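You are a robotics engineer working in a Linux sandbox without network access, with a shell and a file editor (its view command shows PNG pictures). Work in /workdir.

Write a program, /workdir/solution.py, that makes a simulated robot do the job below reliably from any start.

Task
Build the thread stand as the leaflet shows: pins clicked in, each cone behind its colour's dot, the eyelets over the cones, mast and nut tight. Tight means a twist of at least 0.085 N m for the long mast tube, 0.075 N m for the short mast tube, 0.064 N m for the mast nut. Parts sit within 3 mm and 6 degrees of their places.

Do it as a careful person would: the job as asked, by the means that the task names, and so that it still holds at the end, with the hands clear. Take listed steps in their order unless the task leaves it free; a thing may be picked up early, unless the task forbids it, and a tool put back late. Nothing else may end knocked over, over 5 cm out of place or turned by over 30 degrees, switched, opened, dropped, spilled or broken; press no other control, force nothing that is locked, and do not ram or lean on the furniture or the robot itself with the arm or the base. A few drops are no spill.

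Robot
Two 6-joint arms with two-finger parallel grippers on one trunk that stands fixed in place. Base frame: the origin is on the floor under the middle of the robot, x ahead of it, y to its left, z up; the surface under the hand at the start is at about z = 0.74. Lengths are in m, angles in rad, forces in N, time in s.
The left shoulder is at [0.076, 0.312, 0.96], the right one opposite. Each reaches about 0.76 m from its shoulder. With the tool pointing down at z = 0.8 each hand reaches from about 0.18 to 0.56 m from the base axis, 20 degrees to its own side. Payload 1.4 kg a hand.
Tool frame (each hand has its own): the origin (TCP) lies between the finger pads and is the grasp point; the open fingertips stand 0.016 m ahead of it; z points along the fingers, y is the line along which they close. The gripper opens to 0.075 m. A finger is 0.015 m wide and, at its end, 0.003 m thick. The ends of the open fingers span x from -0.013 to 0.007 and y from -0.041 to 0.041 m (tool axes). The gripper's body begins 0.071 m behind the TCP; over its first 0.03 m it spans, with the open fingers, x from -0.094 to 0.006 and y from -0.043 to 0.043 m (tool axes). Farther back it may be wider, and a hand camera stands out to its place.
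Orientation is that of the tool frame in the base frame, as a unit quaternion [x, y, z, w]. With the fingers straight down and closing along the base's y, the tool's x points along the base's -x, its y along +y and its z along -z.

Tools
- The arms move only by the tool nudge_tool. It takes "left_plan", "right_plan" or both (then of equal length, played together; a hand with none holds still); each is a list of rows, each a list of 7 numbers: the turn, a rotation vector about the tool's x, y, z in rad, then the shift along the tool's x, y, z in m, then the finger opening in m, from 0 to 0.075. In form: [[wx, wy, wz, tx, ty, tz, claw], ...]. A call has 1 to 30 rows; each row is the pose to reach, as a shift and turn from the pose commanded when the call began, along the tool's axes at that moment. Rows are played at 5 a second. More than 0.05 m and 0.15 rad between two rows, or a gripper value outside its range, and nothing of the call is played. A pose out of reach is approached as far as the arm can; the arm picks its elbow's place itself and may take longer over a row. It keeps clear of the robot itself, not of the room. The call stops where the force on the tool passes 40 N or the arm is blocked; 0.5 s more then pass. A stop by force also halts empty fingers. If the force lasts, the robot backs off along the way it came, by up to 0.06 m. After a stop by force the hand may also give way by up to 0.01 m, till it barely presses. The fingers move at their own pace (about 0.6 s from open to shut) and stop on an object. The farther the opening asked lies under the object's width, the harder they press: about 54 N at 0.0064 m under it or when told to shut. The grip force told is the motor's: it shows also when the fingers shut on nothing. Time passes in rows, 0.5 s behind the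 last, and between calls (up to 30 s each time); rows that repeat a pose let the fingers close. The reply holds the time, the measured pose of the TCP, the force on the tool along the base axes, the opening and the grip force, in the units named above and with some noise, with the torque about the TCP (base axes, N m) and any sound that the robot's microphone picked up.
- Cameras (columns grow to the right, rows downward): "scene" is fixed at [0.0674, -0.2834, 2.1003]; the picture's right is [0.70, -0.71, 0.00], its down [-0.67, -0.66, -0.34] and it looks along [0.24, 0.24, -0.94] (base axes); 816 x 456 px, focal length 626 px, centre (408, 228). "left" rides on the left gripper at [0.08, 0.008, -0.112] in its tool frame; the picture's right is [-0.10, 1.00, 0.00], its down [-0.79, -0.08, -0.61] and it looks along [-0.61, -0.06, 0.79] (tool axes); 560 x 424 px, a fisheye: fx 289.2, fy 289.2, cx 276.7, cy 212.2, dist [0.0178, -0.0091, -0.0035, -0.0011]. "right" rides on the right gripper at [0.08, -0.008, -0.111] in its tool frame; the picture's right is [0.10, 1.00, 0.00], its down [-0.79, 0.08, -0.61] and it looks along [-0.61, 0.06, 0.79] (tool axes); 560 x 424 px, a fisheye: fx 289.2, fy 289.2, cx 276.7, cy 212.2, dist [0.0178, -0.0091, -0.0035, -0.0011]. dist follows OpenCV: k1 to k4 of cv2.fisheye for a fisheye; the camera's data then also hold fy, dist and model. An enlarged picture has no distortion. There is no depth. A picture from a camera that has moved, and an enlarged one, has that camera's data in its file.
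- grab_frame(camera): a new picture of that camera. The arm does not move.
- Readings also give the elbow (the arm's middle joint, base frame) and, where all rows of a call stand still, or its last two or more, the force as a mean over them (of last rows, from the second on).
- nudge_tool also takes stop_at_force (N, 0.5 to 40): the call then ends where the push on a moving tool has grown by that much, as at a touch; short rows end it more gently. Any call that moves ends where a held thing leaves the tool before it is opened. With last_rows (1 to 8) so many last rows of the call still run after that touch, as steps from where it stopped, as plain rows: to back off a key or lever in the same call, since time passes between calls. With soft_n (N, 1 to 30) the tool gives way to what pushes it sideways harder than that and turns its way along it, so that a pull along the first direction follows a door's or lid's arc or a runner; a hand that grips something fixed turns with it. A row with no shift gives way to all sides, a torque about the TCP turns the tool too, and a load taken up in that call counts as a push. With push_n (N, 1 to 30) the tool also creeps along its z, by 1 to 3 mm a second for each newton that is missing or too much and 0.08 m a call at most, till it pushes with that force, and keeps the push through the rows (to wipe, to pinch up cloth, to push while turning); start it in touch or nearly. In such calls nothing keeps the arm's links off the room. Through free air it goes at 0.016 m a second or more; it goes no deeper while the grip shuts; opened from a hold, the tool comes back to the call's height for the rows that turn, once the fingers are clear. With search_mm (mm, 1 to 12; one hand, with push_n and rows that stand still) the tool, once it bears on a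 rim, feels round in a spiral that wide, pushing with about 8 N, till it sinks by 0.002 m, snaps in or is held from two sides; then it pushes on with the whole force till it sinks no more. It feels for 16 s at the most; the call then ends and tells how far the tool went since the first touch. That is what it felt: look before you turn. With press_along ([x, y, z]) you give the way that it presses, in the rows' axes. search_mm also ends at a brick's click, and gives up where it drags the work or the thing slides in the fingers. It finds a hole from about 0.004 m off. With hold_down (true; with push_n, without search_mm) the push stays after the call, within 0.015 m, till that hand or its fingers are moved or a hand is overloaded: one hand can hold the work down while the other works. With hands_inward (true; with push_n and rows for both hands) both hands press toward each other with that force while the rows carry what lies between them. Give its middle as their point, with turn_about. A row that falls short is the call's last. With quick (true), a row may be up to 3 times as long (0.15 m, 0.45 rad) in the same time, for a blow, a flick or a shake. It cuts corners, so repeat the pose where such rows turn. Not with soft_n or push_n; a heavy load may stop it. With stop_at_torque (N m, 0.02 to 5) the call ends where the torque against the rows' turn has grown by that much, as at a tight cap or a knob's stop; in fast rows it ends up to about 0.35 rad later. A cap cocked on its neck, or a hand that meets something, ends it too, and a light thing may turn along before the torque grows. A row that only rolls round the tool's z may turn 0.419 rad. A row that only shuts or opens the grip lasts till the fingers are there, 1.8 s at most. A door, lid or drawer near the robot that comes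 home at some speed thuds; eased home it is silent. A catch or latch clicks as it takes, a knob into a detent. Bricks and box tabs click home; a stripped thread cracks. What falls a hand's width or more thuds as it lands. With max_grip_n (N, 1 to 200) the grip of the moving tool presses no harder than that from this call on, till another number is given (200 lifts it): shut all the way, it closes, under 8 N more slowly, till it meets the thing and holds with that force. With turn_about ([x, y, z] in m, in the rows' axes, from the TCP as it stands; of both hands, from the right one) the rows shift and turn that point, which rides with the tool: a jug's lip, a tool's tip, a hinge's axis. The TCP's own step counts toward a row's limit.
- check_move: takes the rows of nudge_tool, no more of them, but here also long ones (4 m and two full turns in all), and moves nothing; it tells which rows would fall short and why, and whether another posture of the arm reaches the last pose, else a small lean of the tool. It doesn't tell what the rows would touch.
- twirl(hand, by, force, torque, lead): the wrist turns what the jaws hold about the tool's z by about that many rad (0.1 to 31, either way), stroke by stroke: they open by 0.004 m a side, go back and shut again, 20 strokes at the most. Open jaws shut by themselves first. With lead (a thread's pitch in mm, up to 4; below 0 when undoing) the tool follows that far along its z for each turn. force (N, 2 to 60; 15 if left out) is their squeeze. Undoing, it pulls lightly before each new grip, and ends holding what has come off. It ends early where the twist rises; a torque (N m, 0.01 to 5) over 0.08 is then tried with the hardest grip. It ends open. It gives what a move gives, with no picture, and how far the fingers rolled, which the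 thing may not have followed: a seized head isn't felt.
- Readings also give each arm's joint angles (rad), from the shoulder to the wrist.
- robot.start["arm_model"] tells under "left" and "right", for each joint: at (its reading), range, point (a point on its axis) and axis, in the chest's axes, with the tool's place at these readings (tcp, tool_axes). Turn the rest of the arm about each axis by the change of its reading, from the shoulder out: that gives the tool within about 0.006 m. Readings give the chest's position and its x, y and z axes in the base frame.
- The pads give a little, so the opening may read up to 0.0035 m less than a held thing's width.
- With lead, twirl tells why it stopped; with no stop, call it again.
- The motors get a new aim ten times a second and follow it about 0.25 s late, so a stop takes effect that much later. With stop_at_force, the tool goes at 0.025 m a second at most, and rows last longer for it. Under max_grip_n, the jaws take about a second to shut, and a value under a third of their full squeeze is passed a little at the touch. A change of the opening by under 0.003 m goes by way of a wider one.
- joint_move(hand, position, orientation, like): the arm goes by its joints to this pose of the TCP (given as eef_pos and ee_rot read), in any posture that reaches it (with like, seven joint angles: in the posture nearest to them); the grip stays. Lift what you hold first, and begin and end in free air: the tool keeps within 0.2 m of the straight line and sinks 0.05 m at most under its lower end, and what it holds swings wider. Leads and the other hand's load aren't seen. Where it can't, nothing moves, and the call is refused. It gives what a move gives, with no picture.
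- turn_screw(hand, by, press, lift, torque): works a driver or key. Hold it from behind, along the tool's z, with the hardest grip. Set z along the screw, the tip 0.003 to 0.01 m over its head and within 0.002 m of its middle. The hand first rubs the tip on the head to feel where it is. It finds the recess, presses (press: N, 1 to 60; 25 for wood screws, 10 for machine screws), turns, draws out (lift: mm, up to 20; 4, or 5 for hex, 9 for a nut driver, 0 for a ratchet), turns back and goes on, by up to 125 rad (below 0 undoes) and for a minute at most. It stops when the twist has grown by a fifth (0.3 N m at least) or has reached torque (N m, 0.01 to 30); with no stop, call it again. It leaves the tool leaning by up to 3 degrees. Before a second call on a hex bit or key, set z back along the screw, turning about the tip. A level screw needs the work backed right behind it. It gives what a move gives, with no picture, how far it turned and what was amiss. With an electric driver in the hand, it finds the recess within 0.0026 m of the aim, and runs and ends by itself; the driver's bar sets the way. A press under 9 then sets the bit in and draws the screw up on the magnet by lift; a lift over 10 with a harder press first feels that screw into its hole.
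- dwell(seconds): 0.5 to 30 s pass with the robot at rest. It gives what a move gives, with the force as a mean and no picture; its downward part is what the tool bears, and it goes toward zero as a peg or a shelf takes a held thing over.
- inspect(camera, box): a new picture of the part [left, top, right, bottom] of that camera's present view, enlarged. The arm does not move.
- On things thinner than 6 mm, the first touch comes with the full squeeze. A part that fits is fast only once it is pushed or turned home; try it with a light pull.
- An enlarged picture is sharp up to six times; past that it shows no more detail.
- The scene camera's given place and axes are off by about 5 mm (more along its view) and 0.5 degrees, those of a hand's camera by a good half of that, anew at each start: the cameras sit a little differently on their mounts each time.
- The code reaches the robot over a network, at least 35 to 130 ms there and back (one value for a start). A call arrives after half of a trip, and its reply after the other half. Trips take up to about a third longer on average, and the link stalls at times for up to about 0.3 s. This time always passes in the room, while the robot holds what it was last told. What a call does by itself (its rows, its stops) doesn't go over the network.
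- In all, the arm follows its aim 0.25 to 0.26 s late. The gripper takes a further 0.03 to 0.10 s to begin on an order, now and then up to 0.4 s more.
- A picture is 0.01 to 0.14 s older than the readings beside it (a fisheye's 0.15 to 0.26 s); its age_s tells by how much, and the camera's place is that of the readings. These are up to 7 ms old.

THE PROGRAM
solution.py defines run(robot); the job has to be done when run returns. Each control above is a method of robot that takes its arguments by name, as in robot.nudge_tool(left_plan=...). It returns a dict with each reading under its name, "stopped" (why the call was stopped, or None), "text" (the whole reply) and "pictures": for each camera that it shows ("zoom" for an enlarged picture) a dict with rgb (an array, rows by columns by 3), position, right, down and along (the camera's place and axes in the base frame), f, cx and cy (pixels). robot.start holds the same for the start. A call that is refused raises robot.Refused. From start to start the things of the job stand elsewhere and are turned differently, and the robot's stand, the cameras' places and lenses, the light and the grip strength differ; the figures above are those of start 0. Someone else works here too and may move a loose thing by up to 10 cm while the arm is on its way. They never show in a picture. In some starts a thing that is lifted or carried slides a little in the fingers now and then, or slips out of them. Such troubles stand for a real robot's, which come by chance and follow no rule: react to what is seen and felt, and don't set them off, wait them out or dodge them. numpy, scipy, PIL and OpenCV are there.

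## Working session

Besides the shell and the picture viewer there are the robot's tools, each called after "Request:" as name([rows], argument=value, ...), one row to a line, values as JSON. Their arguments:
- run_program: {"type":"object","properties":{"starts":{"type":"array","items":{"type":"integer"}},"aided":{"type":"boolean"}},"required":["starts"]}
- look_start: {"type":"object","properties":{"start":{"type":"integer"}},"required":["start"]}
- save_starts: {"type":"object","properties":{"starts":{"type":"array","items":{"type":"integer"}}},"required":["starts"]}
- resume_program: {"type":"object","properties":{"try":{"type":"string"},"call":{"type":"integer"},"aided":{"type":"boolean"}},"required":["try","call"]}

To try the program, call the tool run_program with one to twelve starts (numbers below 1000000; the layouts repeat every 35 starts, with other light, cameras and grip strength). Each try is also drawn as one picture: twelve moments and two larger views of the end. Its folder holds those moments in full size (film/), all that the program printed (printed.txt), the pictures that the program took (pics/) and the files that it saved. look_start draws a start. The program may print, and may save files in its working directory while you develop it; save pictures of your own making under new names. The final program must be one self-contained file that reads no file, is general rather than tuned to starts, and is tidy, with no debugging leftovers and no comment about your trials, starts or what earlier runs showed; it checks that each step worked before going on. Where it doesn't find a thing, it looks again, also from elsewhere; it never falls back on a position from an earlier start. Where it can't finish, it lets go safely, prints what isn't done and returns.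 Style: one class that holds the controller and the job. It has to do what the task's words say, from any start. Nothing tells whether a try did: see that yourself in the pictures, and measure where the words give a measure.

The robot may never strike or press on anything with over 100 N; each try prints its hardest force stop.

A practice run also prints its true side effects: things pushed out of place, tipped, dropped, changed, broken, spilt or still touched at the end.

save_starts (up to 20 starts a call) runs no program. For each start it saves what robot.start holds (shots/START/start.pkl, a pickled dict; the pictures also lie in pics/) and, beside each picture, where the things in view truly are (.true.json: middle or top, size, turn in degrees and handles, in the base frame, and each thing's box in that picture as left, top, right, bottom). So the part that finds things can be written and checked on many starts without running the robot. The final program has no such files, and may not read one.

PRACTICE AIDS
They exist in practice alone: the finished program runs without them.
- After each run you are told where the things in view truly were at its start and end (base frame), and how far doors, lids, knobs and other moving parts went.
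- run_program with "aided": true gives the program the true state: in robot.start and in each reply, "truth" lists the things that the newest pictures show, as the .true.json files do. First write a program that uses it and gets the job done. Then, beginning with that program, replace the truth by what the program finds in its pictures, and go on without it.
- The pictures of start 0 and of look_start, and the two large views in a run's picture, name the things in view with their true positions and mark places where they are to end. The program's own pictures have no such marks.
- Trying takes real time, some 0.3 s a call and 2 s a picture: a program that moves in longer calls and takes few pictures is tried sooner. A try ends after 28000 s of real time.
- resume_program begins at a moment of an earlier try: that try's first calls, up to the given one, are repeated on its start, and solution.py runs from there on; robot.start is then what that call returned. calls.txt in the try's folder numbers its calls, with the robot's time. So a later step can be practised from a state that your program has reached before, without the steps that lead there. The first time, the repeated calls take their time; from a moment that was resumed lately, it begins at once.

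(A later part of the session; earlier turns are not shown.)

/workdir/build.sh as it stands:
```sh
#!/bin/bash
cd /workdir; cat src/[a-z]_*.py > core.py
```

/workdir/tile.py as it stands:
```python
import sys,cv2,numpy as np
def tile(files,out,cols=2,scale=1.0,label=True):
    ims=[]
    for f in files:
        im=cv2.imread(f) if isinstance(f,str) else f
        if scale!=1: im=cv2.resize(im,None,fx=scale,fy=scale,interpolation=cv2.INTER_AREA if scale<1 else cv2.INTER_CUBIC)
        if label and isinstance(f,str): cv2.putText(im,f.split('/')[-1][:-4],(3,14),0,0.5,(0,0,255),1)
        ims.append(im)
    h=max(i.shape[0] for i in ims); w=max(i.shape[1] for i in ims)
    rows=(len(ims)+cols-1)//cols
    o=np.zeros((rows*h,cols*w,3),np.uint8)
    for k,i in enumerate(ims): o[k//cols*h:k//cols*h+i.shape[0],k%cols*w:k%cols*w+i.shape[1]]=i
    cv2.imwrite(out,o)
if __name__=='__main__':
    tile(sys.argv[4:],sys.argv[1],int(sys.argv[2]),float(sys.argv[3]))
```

```bash
cd /workdir && cat dev.py an.py fake.py dry.py; cat /tmp/s.py
```

```text
import pickle,time,sys,traceback,copy
import numpy as np
from core import *
import core
np.set_printoptions(precision=4,suppress=True,linewidth=200)
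KIND={'cone holder':'holder','overlock cone':'cone','thread guide arm':'arm','spool pin':'pin','long mast tube':'long tube','short mast tube':'short tube','mast nut':'nut'}
def mm(v): return np.round(np.asarray(v)*1000,1)
def slim(v):
    d={k:x for k,x in v.__dict__.items() if k not in('maps','rgb','free')}; d['whole']=hasattr(v,'free')
    return d
def logged(cls):
    class Dev(cls):
        def __init__(s,robot,resume=None):
            s.log=[]; s.shots=[]; s.calls=0; s.truth=[]
            if resume:
                s.__dict__.update(pickle.load(open('/workdir/runs/'+resume+'.pkl','rb'))); s.robot=robot
                if 'left_eef_pos' in robot.start: s.reply=robot.start
                for k,a in s.arms.items():
                    if max(np.divide(apart(a.aim,s.read(k)),(0.008,0.08)))>1: print('resync',k,apart(a.aim,s.read(k))); a.aim=s.read(k)
            else:
                super().__init__(robot); s.start0={k:v for k,v in robot.start.items()}
                lt=[t for t in robot.start.get('truth',[]) if t['name']=='long mast tube']
                s.O=np.array([lt[0]['centre'][0]-0.045,lt[0]['centre'][1]+0.18,0.769]) if lt else None
        def call(s,name,**a):
            r=super().call(name,**a); s.calls+=1; s.log.append((name,a,{k:v for k,v in r.items() if k!='pictures'}))
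            if r.get('truth'): s.truth=r['truth']
            if r.get('stopped') and 'torque grew' not in r['stopped']: print('   !! call',s.calls,'t',r.get('t'),r['stopped'][:200])
            for l in r['text'].split('\n'):
                if 'out of reach' in l: print('   !! call',s.calls,l[:220])
            if r.get('heard'): print('   heard',r['heard'],'call',s.calls)
            return r
        def take(s,side,box=None):
            v=super().take(side,box); v.n=s.calls; v.truth=s.truth
            v.state=copy.deepcopy(dict(parts=s.parts,plate=s.plate,held={k:[i for i,p in enumerate(s.parts) if p is a.held] for k,a in s.arms.items()})); v.reply={k:x for k,x in s.reply.items() if k not in('pictures','text','truth')}
            s.shots.append(slim(v)); return v
        def tr(s,part,frame):
            c=[t for t in s.truth if KIND.get(t['name'])==part.kind]
            if not c or s.O is None: return ''
            m=carry(frame,SHAPES[part.kind].middle); t=min(c,key=lambda t:np.linalg.norm(np.array(t['centre'])-s.O-m))
            return 'TRUE %s tilt %d yaw %d'%(mm(np.array(t['centre'])-s.O-m),t['tilt'],t['yaw'])
        PEEK=False
        def peek(s,side,part):
            if s.PEEK:
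                F=s.frame_of(part); s.sight(side,part,F,[F[:3,3]-0.012*UP]); print('   peek',s.calls,mm(carry(F,SHAPES[part.kind].middle)),s.tr(part,F))
        def cheat_stock(s):
            views=[]
            for side in SIDES: s.park(OTHER[side]); views+=s.calibrate(side)
            views=s.survey(table_cells(0.04),views,times=2,learn=True); edge=find_leaflet(views)
            if edge is not None: s.leaflet=carry(edge,LEAFLET/1000)
            import fake
            s.T=s.start0['truth']; roots={k:a.root for k,a in s.arms.items()}; lf=s.leaflet
            s.T=max([s.start0['truth']]+[v['truth'] for v in s.shots],key=len); fake.stock(s,0,0); s.leaflet=lf
            for k,a in s.arms.items(): a.root=roots[k]
        def stocked(s):
            print('STOCK t',s.reply['t'],'cpu',round(time.process_time()),'leaflet',mm(s.leaflet[:2,:2]).tolist())
            for p in s.parts[1:]: print('   ',p.kind,p.colour or '',mm(p.frame[:3,3]),p.frame[:3,2].round(2),s.tr(p,p.frame))
            s.checkpoint('e0')
        def checkpoint(s,name):
            for a in s.arms.values(): a.masks.clear()
            pickle.dump({k:v for k,v in s.__dict__.items() if k not in('robot','log','shots')},open(name+'.pkl','wb')); print('CHECKPOINT',name,'call',s.calls,'t',s.reply['t'],'cpu',round(time.process_time()))
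        def dump(s):
            pickle.dump(dict(start=s.start0,log=s.log,views=s.shots,parts=s.parts,arms={k:{a:b for a,b in v.__dict__.items() if a not in('lens','masks')} for k,v in s.arms.items()}),open('log.pkl','wb'))
    return Dev
def session(robot,fn,resume=None):
    b=logged(ThreadStandBuilder)(robot,resume)
    f=open('out.txt','w',buffering=1); sys.stdout=f
    try: fn(b)
    except Exception: traceback.print_exc(file=f)
    finally: b.dump(); f.close(); sys.stdout=sys.__stdout__
import sys; sys.path.insert(0,'/workdir')
from dev import *
from tile import tile
np.set_printoptions(precision=3,suppress=True,linewidth=200)
def loadrun(run,recal=False):
    D=pickle.load(open(f'/workdir/runs/{run}/log.pkl','rb'))
    b=ThreadStandBuilder(Record(start=D['start']))
    for s in SIDES: b.arms[s].__dict__.update(D['arms'][s])
    V=[]
    import glob
    fs=sorted([f for f in glob.glob(f'/workdir/runs/{run}/pics/*.png') if not f.split('/')[-1].startswith('000')],key=lambda f:int(f.split('/')[-1].split('_')[0]))
    for k,d in enumerate(D['views']):
        v=Record(**d); V.append(v)
        if 'rgb' not in d:
            v.file=fs[k]; v.rgb=cv2.imread(fs[k])[:,:,::-1].copy()
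            if v.whole: b.reply=v.reply; v.free=b.free_mask(v.side)
        v.whole=hasattr(v,'free') or d.get('whole',False); v.maps={}; v.pose0=v.pose; b.place_view(v)
        if hasattr(v,'free'): v.free=v.free.astype(np.float32)*unhidden(v,v.pose,b.trunk(v.side))
    if recal:
        import re
        for a in b.arms.values(): a.eye=a.mount; a.eye_shifts=[]; a.sightings=[]; a.fit=np.r_[a.fit[:9],np.zeros(9)]; a.masks.clear()
        for v in V[:recal if recal>1 else 24]:
            if not v.whole: break
            b.learn_from(v)
        for v in V:
            b.place_view(v)
            if v.whole and hasattr(v,'reply'): b.reply=v.reply; v.free=b.free_mask(v.side)*unhidden(v,v.pose,b.trunk(v.side))
    b.reply=[r for n,a,r in D['log'] if 'left_eef_pos' in r][-1]; b.saved=D['parts']
    return b,V,D['log']
def bgr(a): return np.clip(a,0,255).astype(np.uint8)[:,:,::-1].copy()
def overlay(v,items,gain=0.8,scale=1):
    im=bgr(255*(v.rgb/255)**gain)
    if scale!=1: im=cv2.resize(im,None,fx=scale,fy=scale,interpolation=cv2.INTER_CUBIC)
    for kind,F in items:
        ln=outline(SHAPES[kind],F,v,[])
        for q in ln.pixels: cv2.circle(im,tuple(np.rint(((q+.5)*scale-.5)*16).astype(int)),10,(0,0,255),-1,cv2.LINE_AA,4)
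    return im
def crop(v,items,centre,half=0.04,out=200):
    c=project(v,centre); h=half*v.f/np.linalg.norm(centre-v.pose[:3,3]); k=out/(2*h)
    M=np.array([[k,0,out/2-k*c[0]],[0,k,out/2-k*c[1]]]); im=bgr(cv2.warpAffine(255*(v.rgb/255)**0.7,M,(out,out),flags=cv2.INTER_CUBIC))
    for kind,F in items:
        for q in outline(SHAPES[kind],F,v,[]).pixels: cv2.circle(im,tuple(np.rint((M@[*q,1])*16).astype(int)),10,(0,0,255),-1,cv2.LINE_AA,4)
    return im
def sideview(v,origin,ex,ey,xr,yr,res,grid=0.01,gain=1):
    xs=np.arange(xr[0],xr[1],res); ys=np.arange(yr[1],yr[0],-res)
    P=np.array(origin)+xs[None,:,None]*np.array(ex)+ys[:,None,None]*np.array(ey)
    im=bgr(255*(np.maximum(sample(v.rgb,project(v,P)),0)/255)**(1/gain))
    ov=im.copy()
    for k in range(int(np.ceil(xr[0]/grid)),int(xr[1]/grid)+1):
        x=int(round((k*grid-xr[0])/res)); cv2.line(ov,(x,0),(x,len(ys)),(0,255,255) if k else (0,0,255),1); cv2.putText(im,'%d'%round(k*grid*1000),(x+1,10),0,0.33,(255,0,255),1);cv2.putText(ov,'%d'%round(k*grid*1000),(x+1,10),0,0.33,(255,0,255),1)
    for k in range(int(np.ceil(yr[0]/grid)),int(yr[1]/grid)+1):
        y=int(round((yr[1]-k*grid)/res)); cv2.line(ov,(0,y),(len(xs),y),(0,255,255) if k else (0,0,255),1); cv2.putText(im,'%d'%round(k*grid*1000),(1,y-1),0,0.33,(255,0,255),1);cv2.putText(ov,'%d'%round(k*grid*1000),(1,y-1),0,0.33,(255,0,255),1)
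    return cv2.addWeighted(im,0.7,ov,0.3,0)

def truth_of(run):
    import fake
    T,O=fake.layout(int(run.split('start')[1])%35); out=[]
    for t in T:
        if t['name'] in KIND:
            k=KIND[t['name']]; c=np.array(t['centre'])-O; col=None
            if k=='cone': col=[['green','red'],['blue','yellow']][int(c[0]>-0.098)][int(c[1]<-0.222)]
            out.append(Record(kind=k,centre=c,tilt=t['tilt'],yaw=t['yaw'],colour=col))
    return out

def restore(b,v):
    b.parts=v.state['parts']; b.stud=b.parts[0]; b.plate=v.state['plate']; b.reply=v.reply; b.searching=False
    for k,a in b.arms.items(): a.held=b.parts[v.state['held'][k][0]] if v.state['held'][k] else None; a.aim=b.read(k)
# offline stand-in for planning checks: perfect arms, synthetic marks
from dev import *
import cam
def layout(s):
    T=cam.truth(s); lt=[t for t in T if t['name']=='long mast tube'][0]
    return T,np.array([lt['centre'][0]-0.045,lt['centre'][1]+0.18,0.769])
class Fake(ThreadStandBuilder):
    def __init__(s,n):
        st=pickle.load(open(f'/workdir/shots/{n}/start.pkl','rb')); super().__init__(Record(start=st)); s.reply=dict(st); s.T,s.O=layout(n); s.t=0; s.pics=0
    def call(s,name,**a):
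        if name=='nudge_tool':
            for side in SIDES:
                if side+'_plan' in a:
                    p=a[side+'_plan']; r=p[-1]; T=s.arms[side].aim@pose(r[3:6],spin(r[:3])); s.t+=0.5+0.2*len(p)
                    s.reply[side+'_eef_pos']=T[:3,3]; s.reply[side+'_ee_rot']=Rotation.from_matrix(T[:3,:3]).as_quat(); s.reply[side+'_finger_gap']=r[6]
            s.reply['stopped']=None; s.reply['text']=''
            return s.reply
    def take(s,side,box=None):
        arm=s.arms[side]; v=Record(**vars(arm.lens)); v.free=s.free_mask(side); v.side=side; v.gap=s.gap(side); v.q=backward(arm.links,s.read(side))[0]; s.pics+=1
        return s.place_view(v)
    def learn_from(s,v): s.arms[v.side].sightings.append(0); return s.place_view(v)
    def find_plate(s,side):
        old=core.plate_in; core.plate_in=lambda v,h:s.arms[side].root@pose(s.O)
        try: return super().find_plate(side)
        finally: core.plate_in=old
LYING={6:None,7:None,17:None}
def stock(b,n,lie=None):
    "fills in the parts from the truth"
    b.searching=False
    for s in SIDES: b.arms[s].root=pose(-b.O)
    b.leaflet=carry(pose([0.15,-0.02,TABLE]),LEAFLET/1000)
    for t in b.T:
        if t['name'] not in KIND: continue
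        k=KIND[t['name']]; c=np.array(t['centre'])-b.O; col=None; sh=SHAPES[k]
        if k=='cone': col=[['green','red'],['blue','yellow']][int(c[0]>-0.098)][int(c[1]<-0.222)]
        p=[p for p in b.parts if p.kind==k and p.frame is None and p.colour==col][0]
        if t['tilt']>60: ax=np.r_[np.cos(lie),np.sin(lie),-0.12]
        elif t['tilt']>5:
            d=np.array([-1,0,0]) if c[0]<-0.185 else np.array([0,1,0]); ax=d*np.sin(t['tilt']*DEG)+UP*np.cos(t['tilt']*DEG)
        else: ax=UP
        F=resting(sh,c,ax) if k!='arm' else pose(c-sh.middle); p.frame=shifted(F,c-carry(F,sh.middle))
    for p in b.parts[1:]:
        for place in HANDLING[p.kind].rests: b.fixtures.append(carry(p.frame,[*place,0])*[1,1,0]+BOARD*UP+SHAPES['rest'].cloud)
import os; os.environ['OMP_NUM_THREADS']=os.environ['OPENBLAS_NUM_THREADS']='1'
from fake import *
import io,contextlib
cv2.setNumThreads(1)
core.fit_shape=lambda shape,frame,sights,moves:Record(frame=frame,share=0.6,seen=50,score=1)
core.measure_marks=lambda v,w:(list(w),project(v,MARKS[list(w)]))
core.match_marks=lambda v:([],None)
class Dry(Fake):
    calls=0; strokes=0; cur=None
    def __init__(s,n,lie):
        super().__init__(n); s.robot=Record(Refused=KeyError); s.n=n; s.lie=lie; s.notes=[]
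        for k in SIDES: s.reply[k+'_force']=s.reply[k+'_wrist_torque']=[0,0,0]
    def take_stock(s): stock(s,s.n,s.lie)
    def stocked(s): pass
    def peek(s,*a): pass
    def checkpoint(s,n): pass
    def tr(s,*a): return ''
    def fit_part(s,e): s.cur=e; s.strokes=0; super().fit_part(e)
    def look_at(s,sides,points,*a,**k):
        r=super().look_at(sides,points,*a,**k)
        if r is None: s.notes.append('nolook:%s%d'%(s.cur.name,len(sides)))
        return r
    def travel(s,side,goal,opening=None):
        r=super().travel(side,goal,opening)
        if not r: s.notes.append('noway:%s/%s'%(s.cur.name,sys._getframe(1).f_code.co_name))
        return r
    def plan(s,parts,e):
        p=super().plan(parts,e)
        if p.stage is not None: s.notes.append('stage:'+e.name)
        return p
    def call(s,name,**a):
        r=super().call(name,**a); s.calls+=1; r['t']=round(s.t)
        for k in SIDES:
            if k+'_plan' in a:
                if r[k+'_finger_gap']==0: r[k+'_finger_gap']=HANDLING[s.cur.kind].width
                if s.cur and s.cur.kind=='pin': s.clicks+=1
                if 'stop_at_torque' in a:
                    s.strokes+=1
                    if s.strokes>4*HANDLING[s.cur.kind].thread.turns: r['stopped']='torque'
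        return r
    def play(s,side,poses,opening=None,**o):
        if 'stop_at_torque' in o and s.strokes>=4*HANDLING[s.cur.kind].thread.turns-1: poses=poses[:1]
        return super().play(side,poses,opening,**o)
if __name__=='__main__':
  for a in sys.argv[1:]:
    n,lie=(a.split(':')+[0])[:2]; b=Dry(int(n),float(lie)*DEG); t0=time.process_time(); f=io.StringIO()
    try:
        with contextlib.redirect_stdout(f): b.build()
    finally: open('/tmp/dry_%s.txt'%a,'w').write(f.getvalue())
    print(a,'cpu %.0f t %.0f calls %d pics %d'%(time.process_time()-t0,b.t,b.calls,b.pics),b.notes,[l[:70] for l in f.getvalue().split('\n') if l.startswith(('Stopped','While'))],flush=True)
import re,sys,glob
for f in sys.argv[1:]:
    print(f); cur=None; out=[]
    for l in open(f):
        if re.match(r'^[a-z].* t \d',l) and 'call' in l: out.append([l.split(' t ')[0],''])
        elif l.startswith('  hover') and out: out[-1][1]+=' |h%s '%l.split()[-1]; last=None
        elif l.startswith('   held') and out: out[-1][1]+='v'+l.split()[1]+' '
        elif l.startswith('   feed') and out:
            m=re.match(r'   feed (\S+) (\S*) ?\[(.*?)\]',l); h=m.group(1)
            if h==last and not m.group(2): out[-1][1]+='W'
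            last=h
        elif 'heard' in l and out: out[-1][1]+='S'
    print('   '+'; '.join(a+b for a,b in out))
```

```bash
cd /workdir && ./build.sh && python -c "import dev"
```

```text
(no output)
```

Request:
run_program(starts=[146,147,157,162,144,153], aided=true)

```text
start 146: the program ran to its end; ended at 745 s after 402 calls; force stops 0; side effects: none; picture: runs/023_start146/film.png
truly, at the start (base frame, m): cone holder middle [0.453, 0.375, 0.757], turned -141.0 degrees; cone holder middle [0.297, 0.229, 0.768], turned 27.0 degrees; cone holder middle [0.328, 0.359, 0.762], turned -45.0 degrees; cone holder middle [0.229, 0.09, 0.757], turned -65.0 degrees; overlock cone middle [0.4, -0.245, 0.801], turned -90.0 degrees; overlock cone middle [0.315, -0.16, 0.801], turned -90.0 degrees; overlock cone middle [0.315, -0.245, 0.801], turned -90.0 degrees; overlock cone middle [0.4, -0.16, 0.801], turned -90.0 degrees; thread guide arm middle [0.337, 0.02, 0.766], turned -90.0 degrees; spool pin middle [0.46, 0.2, 0.801], turned -90.0 degrees; spool pin middle [0.46, 0.248, 0.801], turned -90.0 degrees; spool pin middle [0.51, 0.224, 0.801], turned -90.0 degrees; spool pin middle [0.51, 0.272, 0.801], turned -90.0 degrees; long mast tube middle [0.5, -0.16, 0.814], turned -90.0 degrees; short mast tube middle [0.5, -0.23, 0.803], turned -90.0 degrees; mast nut middle [0.529, 0.316, 0.758], turned -27.0 degrees
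truly, at the end (base frame, m): cone holder middle [0.453, 0.375, 0.757], turned -141.0 degrees; cone holder middle [0.297, 0.229, 0.768], turned 27.0 degrees; cone holder middle [0.328, 0.359, 0.762], turned -45.0 degrees; cone holder middle [0.229, 0.09, 0.757], turned -65.0 degrees; overlock cone middle [0.4, -0.245, 0.801], turned -90.0 degrees; overlock cone middle [0.315, -0.16, 0.801], turned -90.0 degrees; overlock cone middle [0.315, -0.245, 0.801], turned -90.0 degrees; overlock cone middle [0.4, -0.16, 0.801], turned -90.0 degrees; thread guide arm middle [0.337, 0.02, 0.766], turned -90.0 degrees; spool pin middle [0.46, 0.2, 0.801], turned -90.0 degrees; spool pin middle [0.46, 0.248, 0.801], turned -90.0 degrees; spool pin middle [0.51, 0.224, 0.801], turned -90.0 degrees; spool pin middle [0.51, 0.272, 0.801], turned -90.0 degrees; long mast tube middle [0.5, -0.16, 0.814], turned -90.0 degrees; short mast tube middle [0.5, -0.23, 0.803], turned -90.0 degrees; mast nut middle [0.529, 0.316, 0.758], turned -27.0 degrees

start 147: the program ran to its end; ended at 439 s after 233 calls; force stops 0; side effects: none; picture: runs/023_start147/film.png
truly, at the start (base frame, m): cone holder middle [0.296, 0.369, 0.757], turned 40.0 degrees; cone holder middle [0.421, 0.362, 0.757], turned -140.0 degrees; cone holder middle [0.271, 0.168, 0.768], turned 25.0 degrees; cone holder middle [0.176, 0.321, 0.757], turned -105.0 degrees; overlock cone middle [0.345, -0.229, 0.801], turned 6.0 degrees; overlock cone middle [0.265, -0.16, 0.801], turned -90.0 degrees; overlock cone middle [0.265, -0.245, 0.801], turned -90.0 degrees; overlock cone middle [0.35, -0.16, 0.801], turned -90.0 degrees; thread guide arm middle [0.287, 0.02, 0.766], turned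 -90.0 degrees; spool pin middle [0.41, 0.2, 0.801], turned -90.0 degrees; spool pin middle [0.41, 0.248, 0.801], turned -90.0 degrees; spool pin middle [0.46, 0.224, 0.801], turned -90.0 degrees; spool pin middle [0.46, 0.272, 0.801], turned -90.0 degrees; long mast tube middle [0.45, -0.16, 0.814], turned -90.0 degrees; short mast tube middle [0.45, -0.23, 0.803], turned -90.0 degrees; mast nut middle [0.48, 0.3, 0.758], turned -90.0 degrees
truly, at the end (base frame, m): cone holder middle [0.296, 0.369, 0.757], turned 40.0 degrees; cone holder middle [0.421, 0.362, 0.757], turned -140.0 degrees; cone holder middle [0.271, 0.168, 0.768], turned 25.0 degrees; overlock cone middle [0.345, -0.229, 0.801], turned 6.0 degrees; overlock cone middle [0.265, -0.16, 0.801], turned -90.0 degrees; overlock cone middle [0.265, -0.245, 0.801], turned -90.0 degrees; overlock cone middle [0.35, -0.16, 0.801], turned -90.0 degrees; thread guide arm middle [0.287, 0.02, 0.766], turned -90.0 degrees; spool pin middle [0.41, 0.248, 0.801], turned -90.0 degrees; spool pin middle [0.46, 0.224, 0.801], turned -90.0 degrees; long mast tube middle [0.45, -0.16, 0.814], turned -90.0 degrees; short mast tube middle [0.45, -0.23, 0.803], turned -90.0 degrees; thread stand job board middle [0.365, 0.02, 0.752], turned -90.0 degrees; thread stand base middle [0.41, 0.02, 0.767], turned -90.0 degrees; thread stand leaflet middle [0.665, -0.004, 0.873], turned -94.0 degrees

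start 157: the program ran to its end; ended at 448 s after 243 calls; force stops 0; side effects: none; picture: runs/023_start157/film.png
truly, at the start (base frame, m): cone holder middle [0.377, 0.21, 0.768], turned -2.0 degrees; cone holder middle [0.605, 0.329, 0.757], turned 155.0 degrees; cone holder middle [0.564, 0.39, 0.757], turned 77.0 degrees; cone holder middle [0.371, 0.368, 0.757], turned 0.0 degrees; overlock cone middle [0.4, -0.245, 0.801], turned -90.0 degrees; overlock cone middle [0.315, -0.16, 0.801], turned -90.0 degrees; overlock cone middle [0.315, -0.245, 0.801], turned -90.0 degrees; overlock cone middle [0.4, -0.16, 0.801], turned -90.0 degrees; thread guide arm middle [0.337, 0.02, 0.766], turned -90.0 degrees; spool pin middle [0.46, 0.2, 0.801], turned -90.0 degrees; spool pin middle [0.46, 0.248, 0.801], turned -90.0 degrees; spool pin middle [0.51, 0.224, 0.801], turned -90.0 degrees; spool pin middle [0.51, 0.272, 0.801], turned -90.0 degrees; long mast tube middle [0.5, -0.16, 0.814], turned -90.0 degrees; short mast tube middle [0.5, -0.23, 0.803], turned -90.0 degrees; mast nut middle [0.545, 0.297, 0.758], turned -87.0 degrees
truly, at the end (base frame, m): cone holder middle [0.377, 0.21, 0.768], turned -2.0 degrees; cone holder middle [0.605, 0.329, 0.757], turned 155.0 degrees; cone holder middle [0.564, 0.39, 0.757], turned 77.0 degrees; cone holder middle [0.371, 0.368, 0.757], turned 0.0 degrees; overlock cone middle [0.4, -0.245, 0.801], turned -90.0 degrees; overlock cone middle [0.315, -0.16, 0.801], turned -90.0 degrees; overlock cone middle [0.315, -0.245, 0.801], turned -90.0 degrees; overlock cone middle [0.454, -0.161, 0.801], turned -90.0 degrees; thread guide arm middle [0.337, 0.02, 0.766], turned -90.0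 degrees; spool pin middle [0.46, 0.2, 0.801], turned -90.0 degrees; spool pin middle [0.46, 0.248, 0.801], turned -90.0 degrees; spool pin middle [0.51, 0.224, 0.801], turned -90.0 degrees; spool pin middle [0.51, 0.272, 0.801], turned -90.0 degrees; long mast tube middle [0.5, -0.16, 0.814], turned -90.0 degrees; short mast tube middle [0.5, -0.23, 0.803], turned -90.0 degrees; mast nut middle [0.545, 0.297, 0.758], turned -87.0 degrees
truly, parts that move: white mailer left inner wall turns from 90 (shut) to 0 (open) degrees: 0 at the start, 0 to 0 on the way, 0 at the end

start 162: the program ran to its end; ended at 628 s after 344 calls; force stops 0; side effects: none; picture: runs/023_start162/film.png
truly, at the start (base frame, m): cone holder middle [0.47, 0.327, 0.757], turned -113.0 degrees; cone holder middle [0.508, 0.235, 0.757], turned 31.0 degrees; cone holder middle [0.184, 0.301, 0.764], turned -23.0 degrees; cone holder middle [0.406, 0.308, 0.762], turned 75.0 degrees; overlock cone middle [0.3, -0.295, 0.801], turned -90.0 degrees; overlock cone middle [0.215, -0.21, 0.801], turned -90.0 degrees; overlock cone middle [0.215, -0.295, 0.801], turned -90.0 degrees; overlock cone middle [0.3, -0.21, 0.801], turned -90.0 degrees; thread guide arm middle [0.237, -0.03, 0.766], turned -90.0 degrees; spool pin middle [0.36, 0.15, 0.801], turned -90.0 degrees; spool pin middle [0.36, 0.198, 0.801], turned -90.0 degrees; spool pin middle [0.41, 0.174, 0.801], turned -90.0 degrees; spool pin middle [0.41, 0.222, 0.801], turned -90.0 degrees; long mast tube middle [0.4, -0.21, 0.814], turned -90.0 degrees; short mast tube middle [0.4, -0.28, 0.803], turned -90.0 degrees; mast nut middle [0.43, 0.25, 0.758], turned -90.0 degrees
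truly, at the end (base frame, m): cone holder middle [0.47, 0.327, 0.757], turned -113.0 degrees; cone holder middle [0.508, 0.235, 0.757], turned 31.0 degrees; cone holder middle [0.184, 0.301, 0.764], turned -23.0 degrees; cone holder middle [0.406, 0.308, 0.762], turned 75.0 degrees; overlock cone middle [0.3, -0.295, 0.801], turned -90.0 degrees; overlock cone middle [0.215, -0.21, 0.801], turned -90.0 degrees; overlock cone middle [0.215, -0.295, 0.801], turned -90.0 degrees; overlock cone middle [0.3, -0.21, 0.801], turned -90.0 degrees; thread guide arm middle [0.237, -0.03, 0.766], turned -90.0 degrees; spool pin middle [0.36, 0.15, 0.801], turned -90.0 degrees; spool pin middle [0.36, 0.198, 0.801], turned -90.0 degrees; spool pin middle [0.41, 0.174, 0.801], turned -90.0 degrees; spool pin middle [0.41, 0.222, 0.801], turned -90.0 degrees; long mast tube middle [0.4, -0.21, 0.814], turned -90.0 degrees; short mast tube middle [0.4, -0.28, 0.803], turned -90.0 degrees; mast nut middle [0.43, 0.25, 0.758], turned -90.0 degrees

start 144: the program ran to its end; ended at 429 s after 223 calls; force stops 0; side effects: none; picture: runs/023_start144/film.png
truly, at the start (base frame, m): cone holder middle [0.227, 0.22, 0.768], turned 98.0 degrees; cone holder middle [0.408, 0.268, 0.768], turned 13.0 degrees; cone holder middle [0.204, 0.017, 0.764], turned 175.0 degrees; cone holder middle [0.301, 0.289, 0.768], turned 20.0 degrees; overlock cone middle [0.35, -0.295, 0.801], turned -90.0 degrees; overlock cone middle [0.265, -0.21, 0.801], turned -90.0 degrees; overlock cone middle [0.265, -0.295, 0.801], turned -90.0 degrees; overlock cone middle [0.35, -0.21, 0.801], turned -90.0 degrees; thread guide arm middle [0.287, -0.03, 0.766], turned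 -90.0 degrees; spool pin middle [0.41, 0.15, 0.801], turned -90.0 degrees; spool pin middle [0.41, 0.198, 0.801], turned -90.0 degrees; spool pin middle [0.46, 0.174, 0.801], turned -90.0 degrees; spool pin middle [0.46, 0.222, 0.801], turned -90.0 degrees; long mast tube middle [0.45, -0.21, 0.814], turned -90.0 degrees; short mast tube middle [0.45, -0.28, 0.803], turned -90.0 degrees; mast nut middle [0.467, 0.262, 0.758], turned -172.0 degrees
truly, at the end (base frame, m): cone holder middle [0.227, 0.22, 0.768], turned 98.0 degrees; cone holder middle [0.408, 0.268, 0.768], turned 13.0 degrees; cone holder middle [0.204, 0.017, 0.764], turned 175.0 degrees; cone holder middle [0.301, 0.289, 0.768], turned 20.0 degrees; overlock cone middle [0.35, -0.295, 0.801], turned -90.0 degrees; overlock cone middle [0.265, -0.21, 0.801], turned -90.0 degrees; overlock cone middle [0.265, -0.295, 0.801], turned -90.0 degrees; overlock cone middle [0.35, -0.21, 0.801], turned -90.0 degrees; thread guide arm middle [0.287, -0.03, 0.766], turned -90.0 degrees; spool pin middle [0.41, 0.15, 0.801], turned -90.0 degrees; spool pin middle [0.41, 0.198, 0.801], turned -90.0 degrees; spool pin middle [0.46, 0.174, 0.801], turned -90.0 degrees; spool pin middle [0.46, 0.222, 0.801], turned -90.0 degrees; long mast tube middle [0.45, -0.21, 0.814], turned -90.0 degrees; short mast tube middle [0.45, -0.28, 0.803], turned -90.0 degrees; mast nut middle [0.467, 0.262, 0.758], turned -172.0 degrees

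start 153: the program ran to its end; ended at 662 s after 335 calls; force stops 0; side effects: none; picture: runs/023_start153/film.png
truly, at the start (base frame, m): cone holder middle [0.196, 0.111, 0.762], turned -64.0 degrees; cone holder middle [0.425, 0.392, 0.757], turned 64.0 degrees; cone holder middle [0.289, 0.351, 0.764], turned 26.0 degrees; cone holder middle [0.357, 0.199, 0.768], turned 37.0 degrees; overlock cone middle [0.35, -0.245, 0.801], turned -90.0 degrees; overlock cone middle [0.282, -0.177, 0.801], turned 5.0 degrees; overlock cone middle [0.265, -0.245, 0.801], turned -90.0 degrees; overlock cone middle [0.35, -0.16, 0.801], turned -90.0 degrees; thread guide arm middle [0.287, 0.02, 0.766], turned -90.0 degrees; spool pin middle [0.41, 0.2, 0.801], turned -90.0 degrees; spool pin middle [0.41, 0.248, 0.801], turned -90.0 degrees; spool pin middle [0.46, 0.224, 0.801], turned -90.0 degrees; spool pin middle [0.46, 0.272, 0.801], turned -90.0 degrees; long mast tube middle [0.45, -0.16, 0.814], turned -90.0 degrees; short mast tube middle [0.45, -0.23, 0.803], turned -90.0 degrees; mast nut middle [0.48, 0.3, 0.758], turned -90.0 degrees
truly, at the end (base frame, m): cone holder middle [0.196, 0.111, 0.762], turned -64.0 degrees; cone holder middle [0.425, 0.392, 0.757], turned 64.0 degrees; cone holder middle [0.289, 0.351, 0.764], turned 26.0 degrees; cone holder middle [0.357, 0.199, 0.768], turned 38.0 degrees; overlock cone middle [0.35, -0.245, 0.801], turned -90.0 degrees; overlock cone middle [0.282, -0.177, 0.801], turned 5.0 degrees; overlock cone middle [0.265, -0.245, 0.801], turned -90.0 degrees; overlock cone middle [0.413, -0.194, 0.801], turned -87.0 degrees; thread guide arm middle [0.287, 0.02, 0.766], turned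 -90.0 degrees; spool pin middle [0.41, 0.2, 0.801], turned -90.0 degrees; spool pin middle [0.41, 0.248, 0.801], turned -90.0 degrees; spool pin middle [0.46, 0.224, 0.801], turned -90.0 degrees; spool pin middle [0.46, 0.272, 0.801], turned -90.0 degrees; long mast tube middle [0.45, -0.16, 0.814], turned -90.0 degrees; short mast tube middle [0.45, -0.23, 0.803], turned -90.0 degrees; mast nut middle [0.48, 0.3, 0.758], turned -90.0 degrees
```

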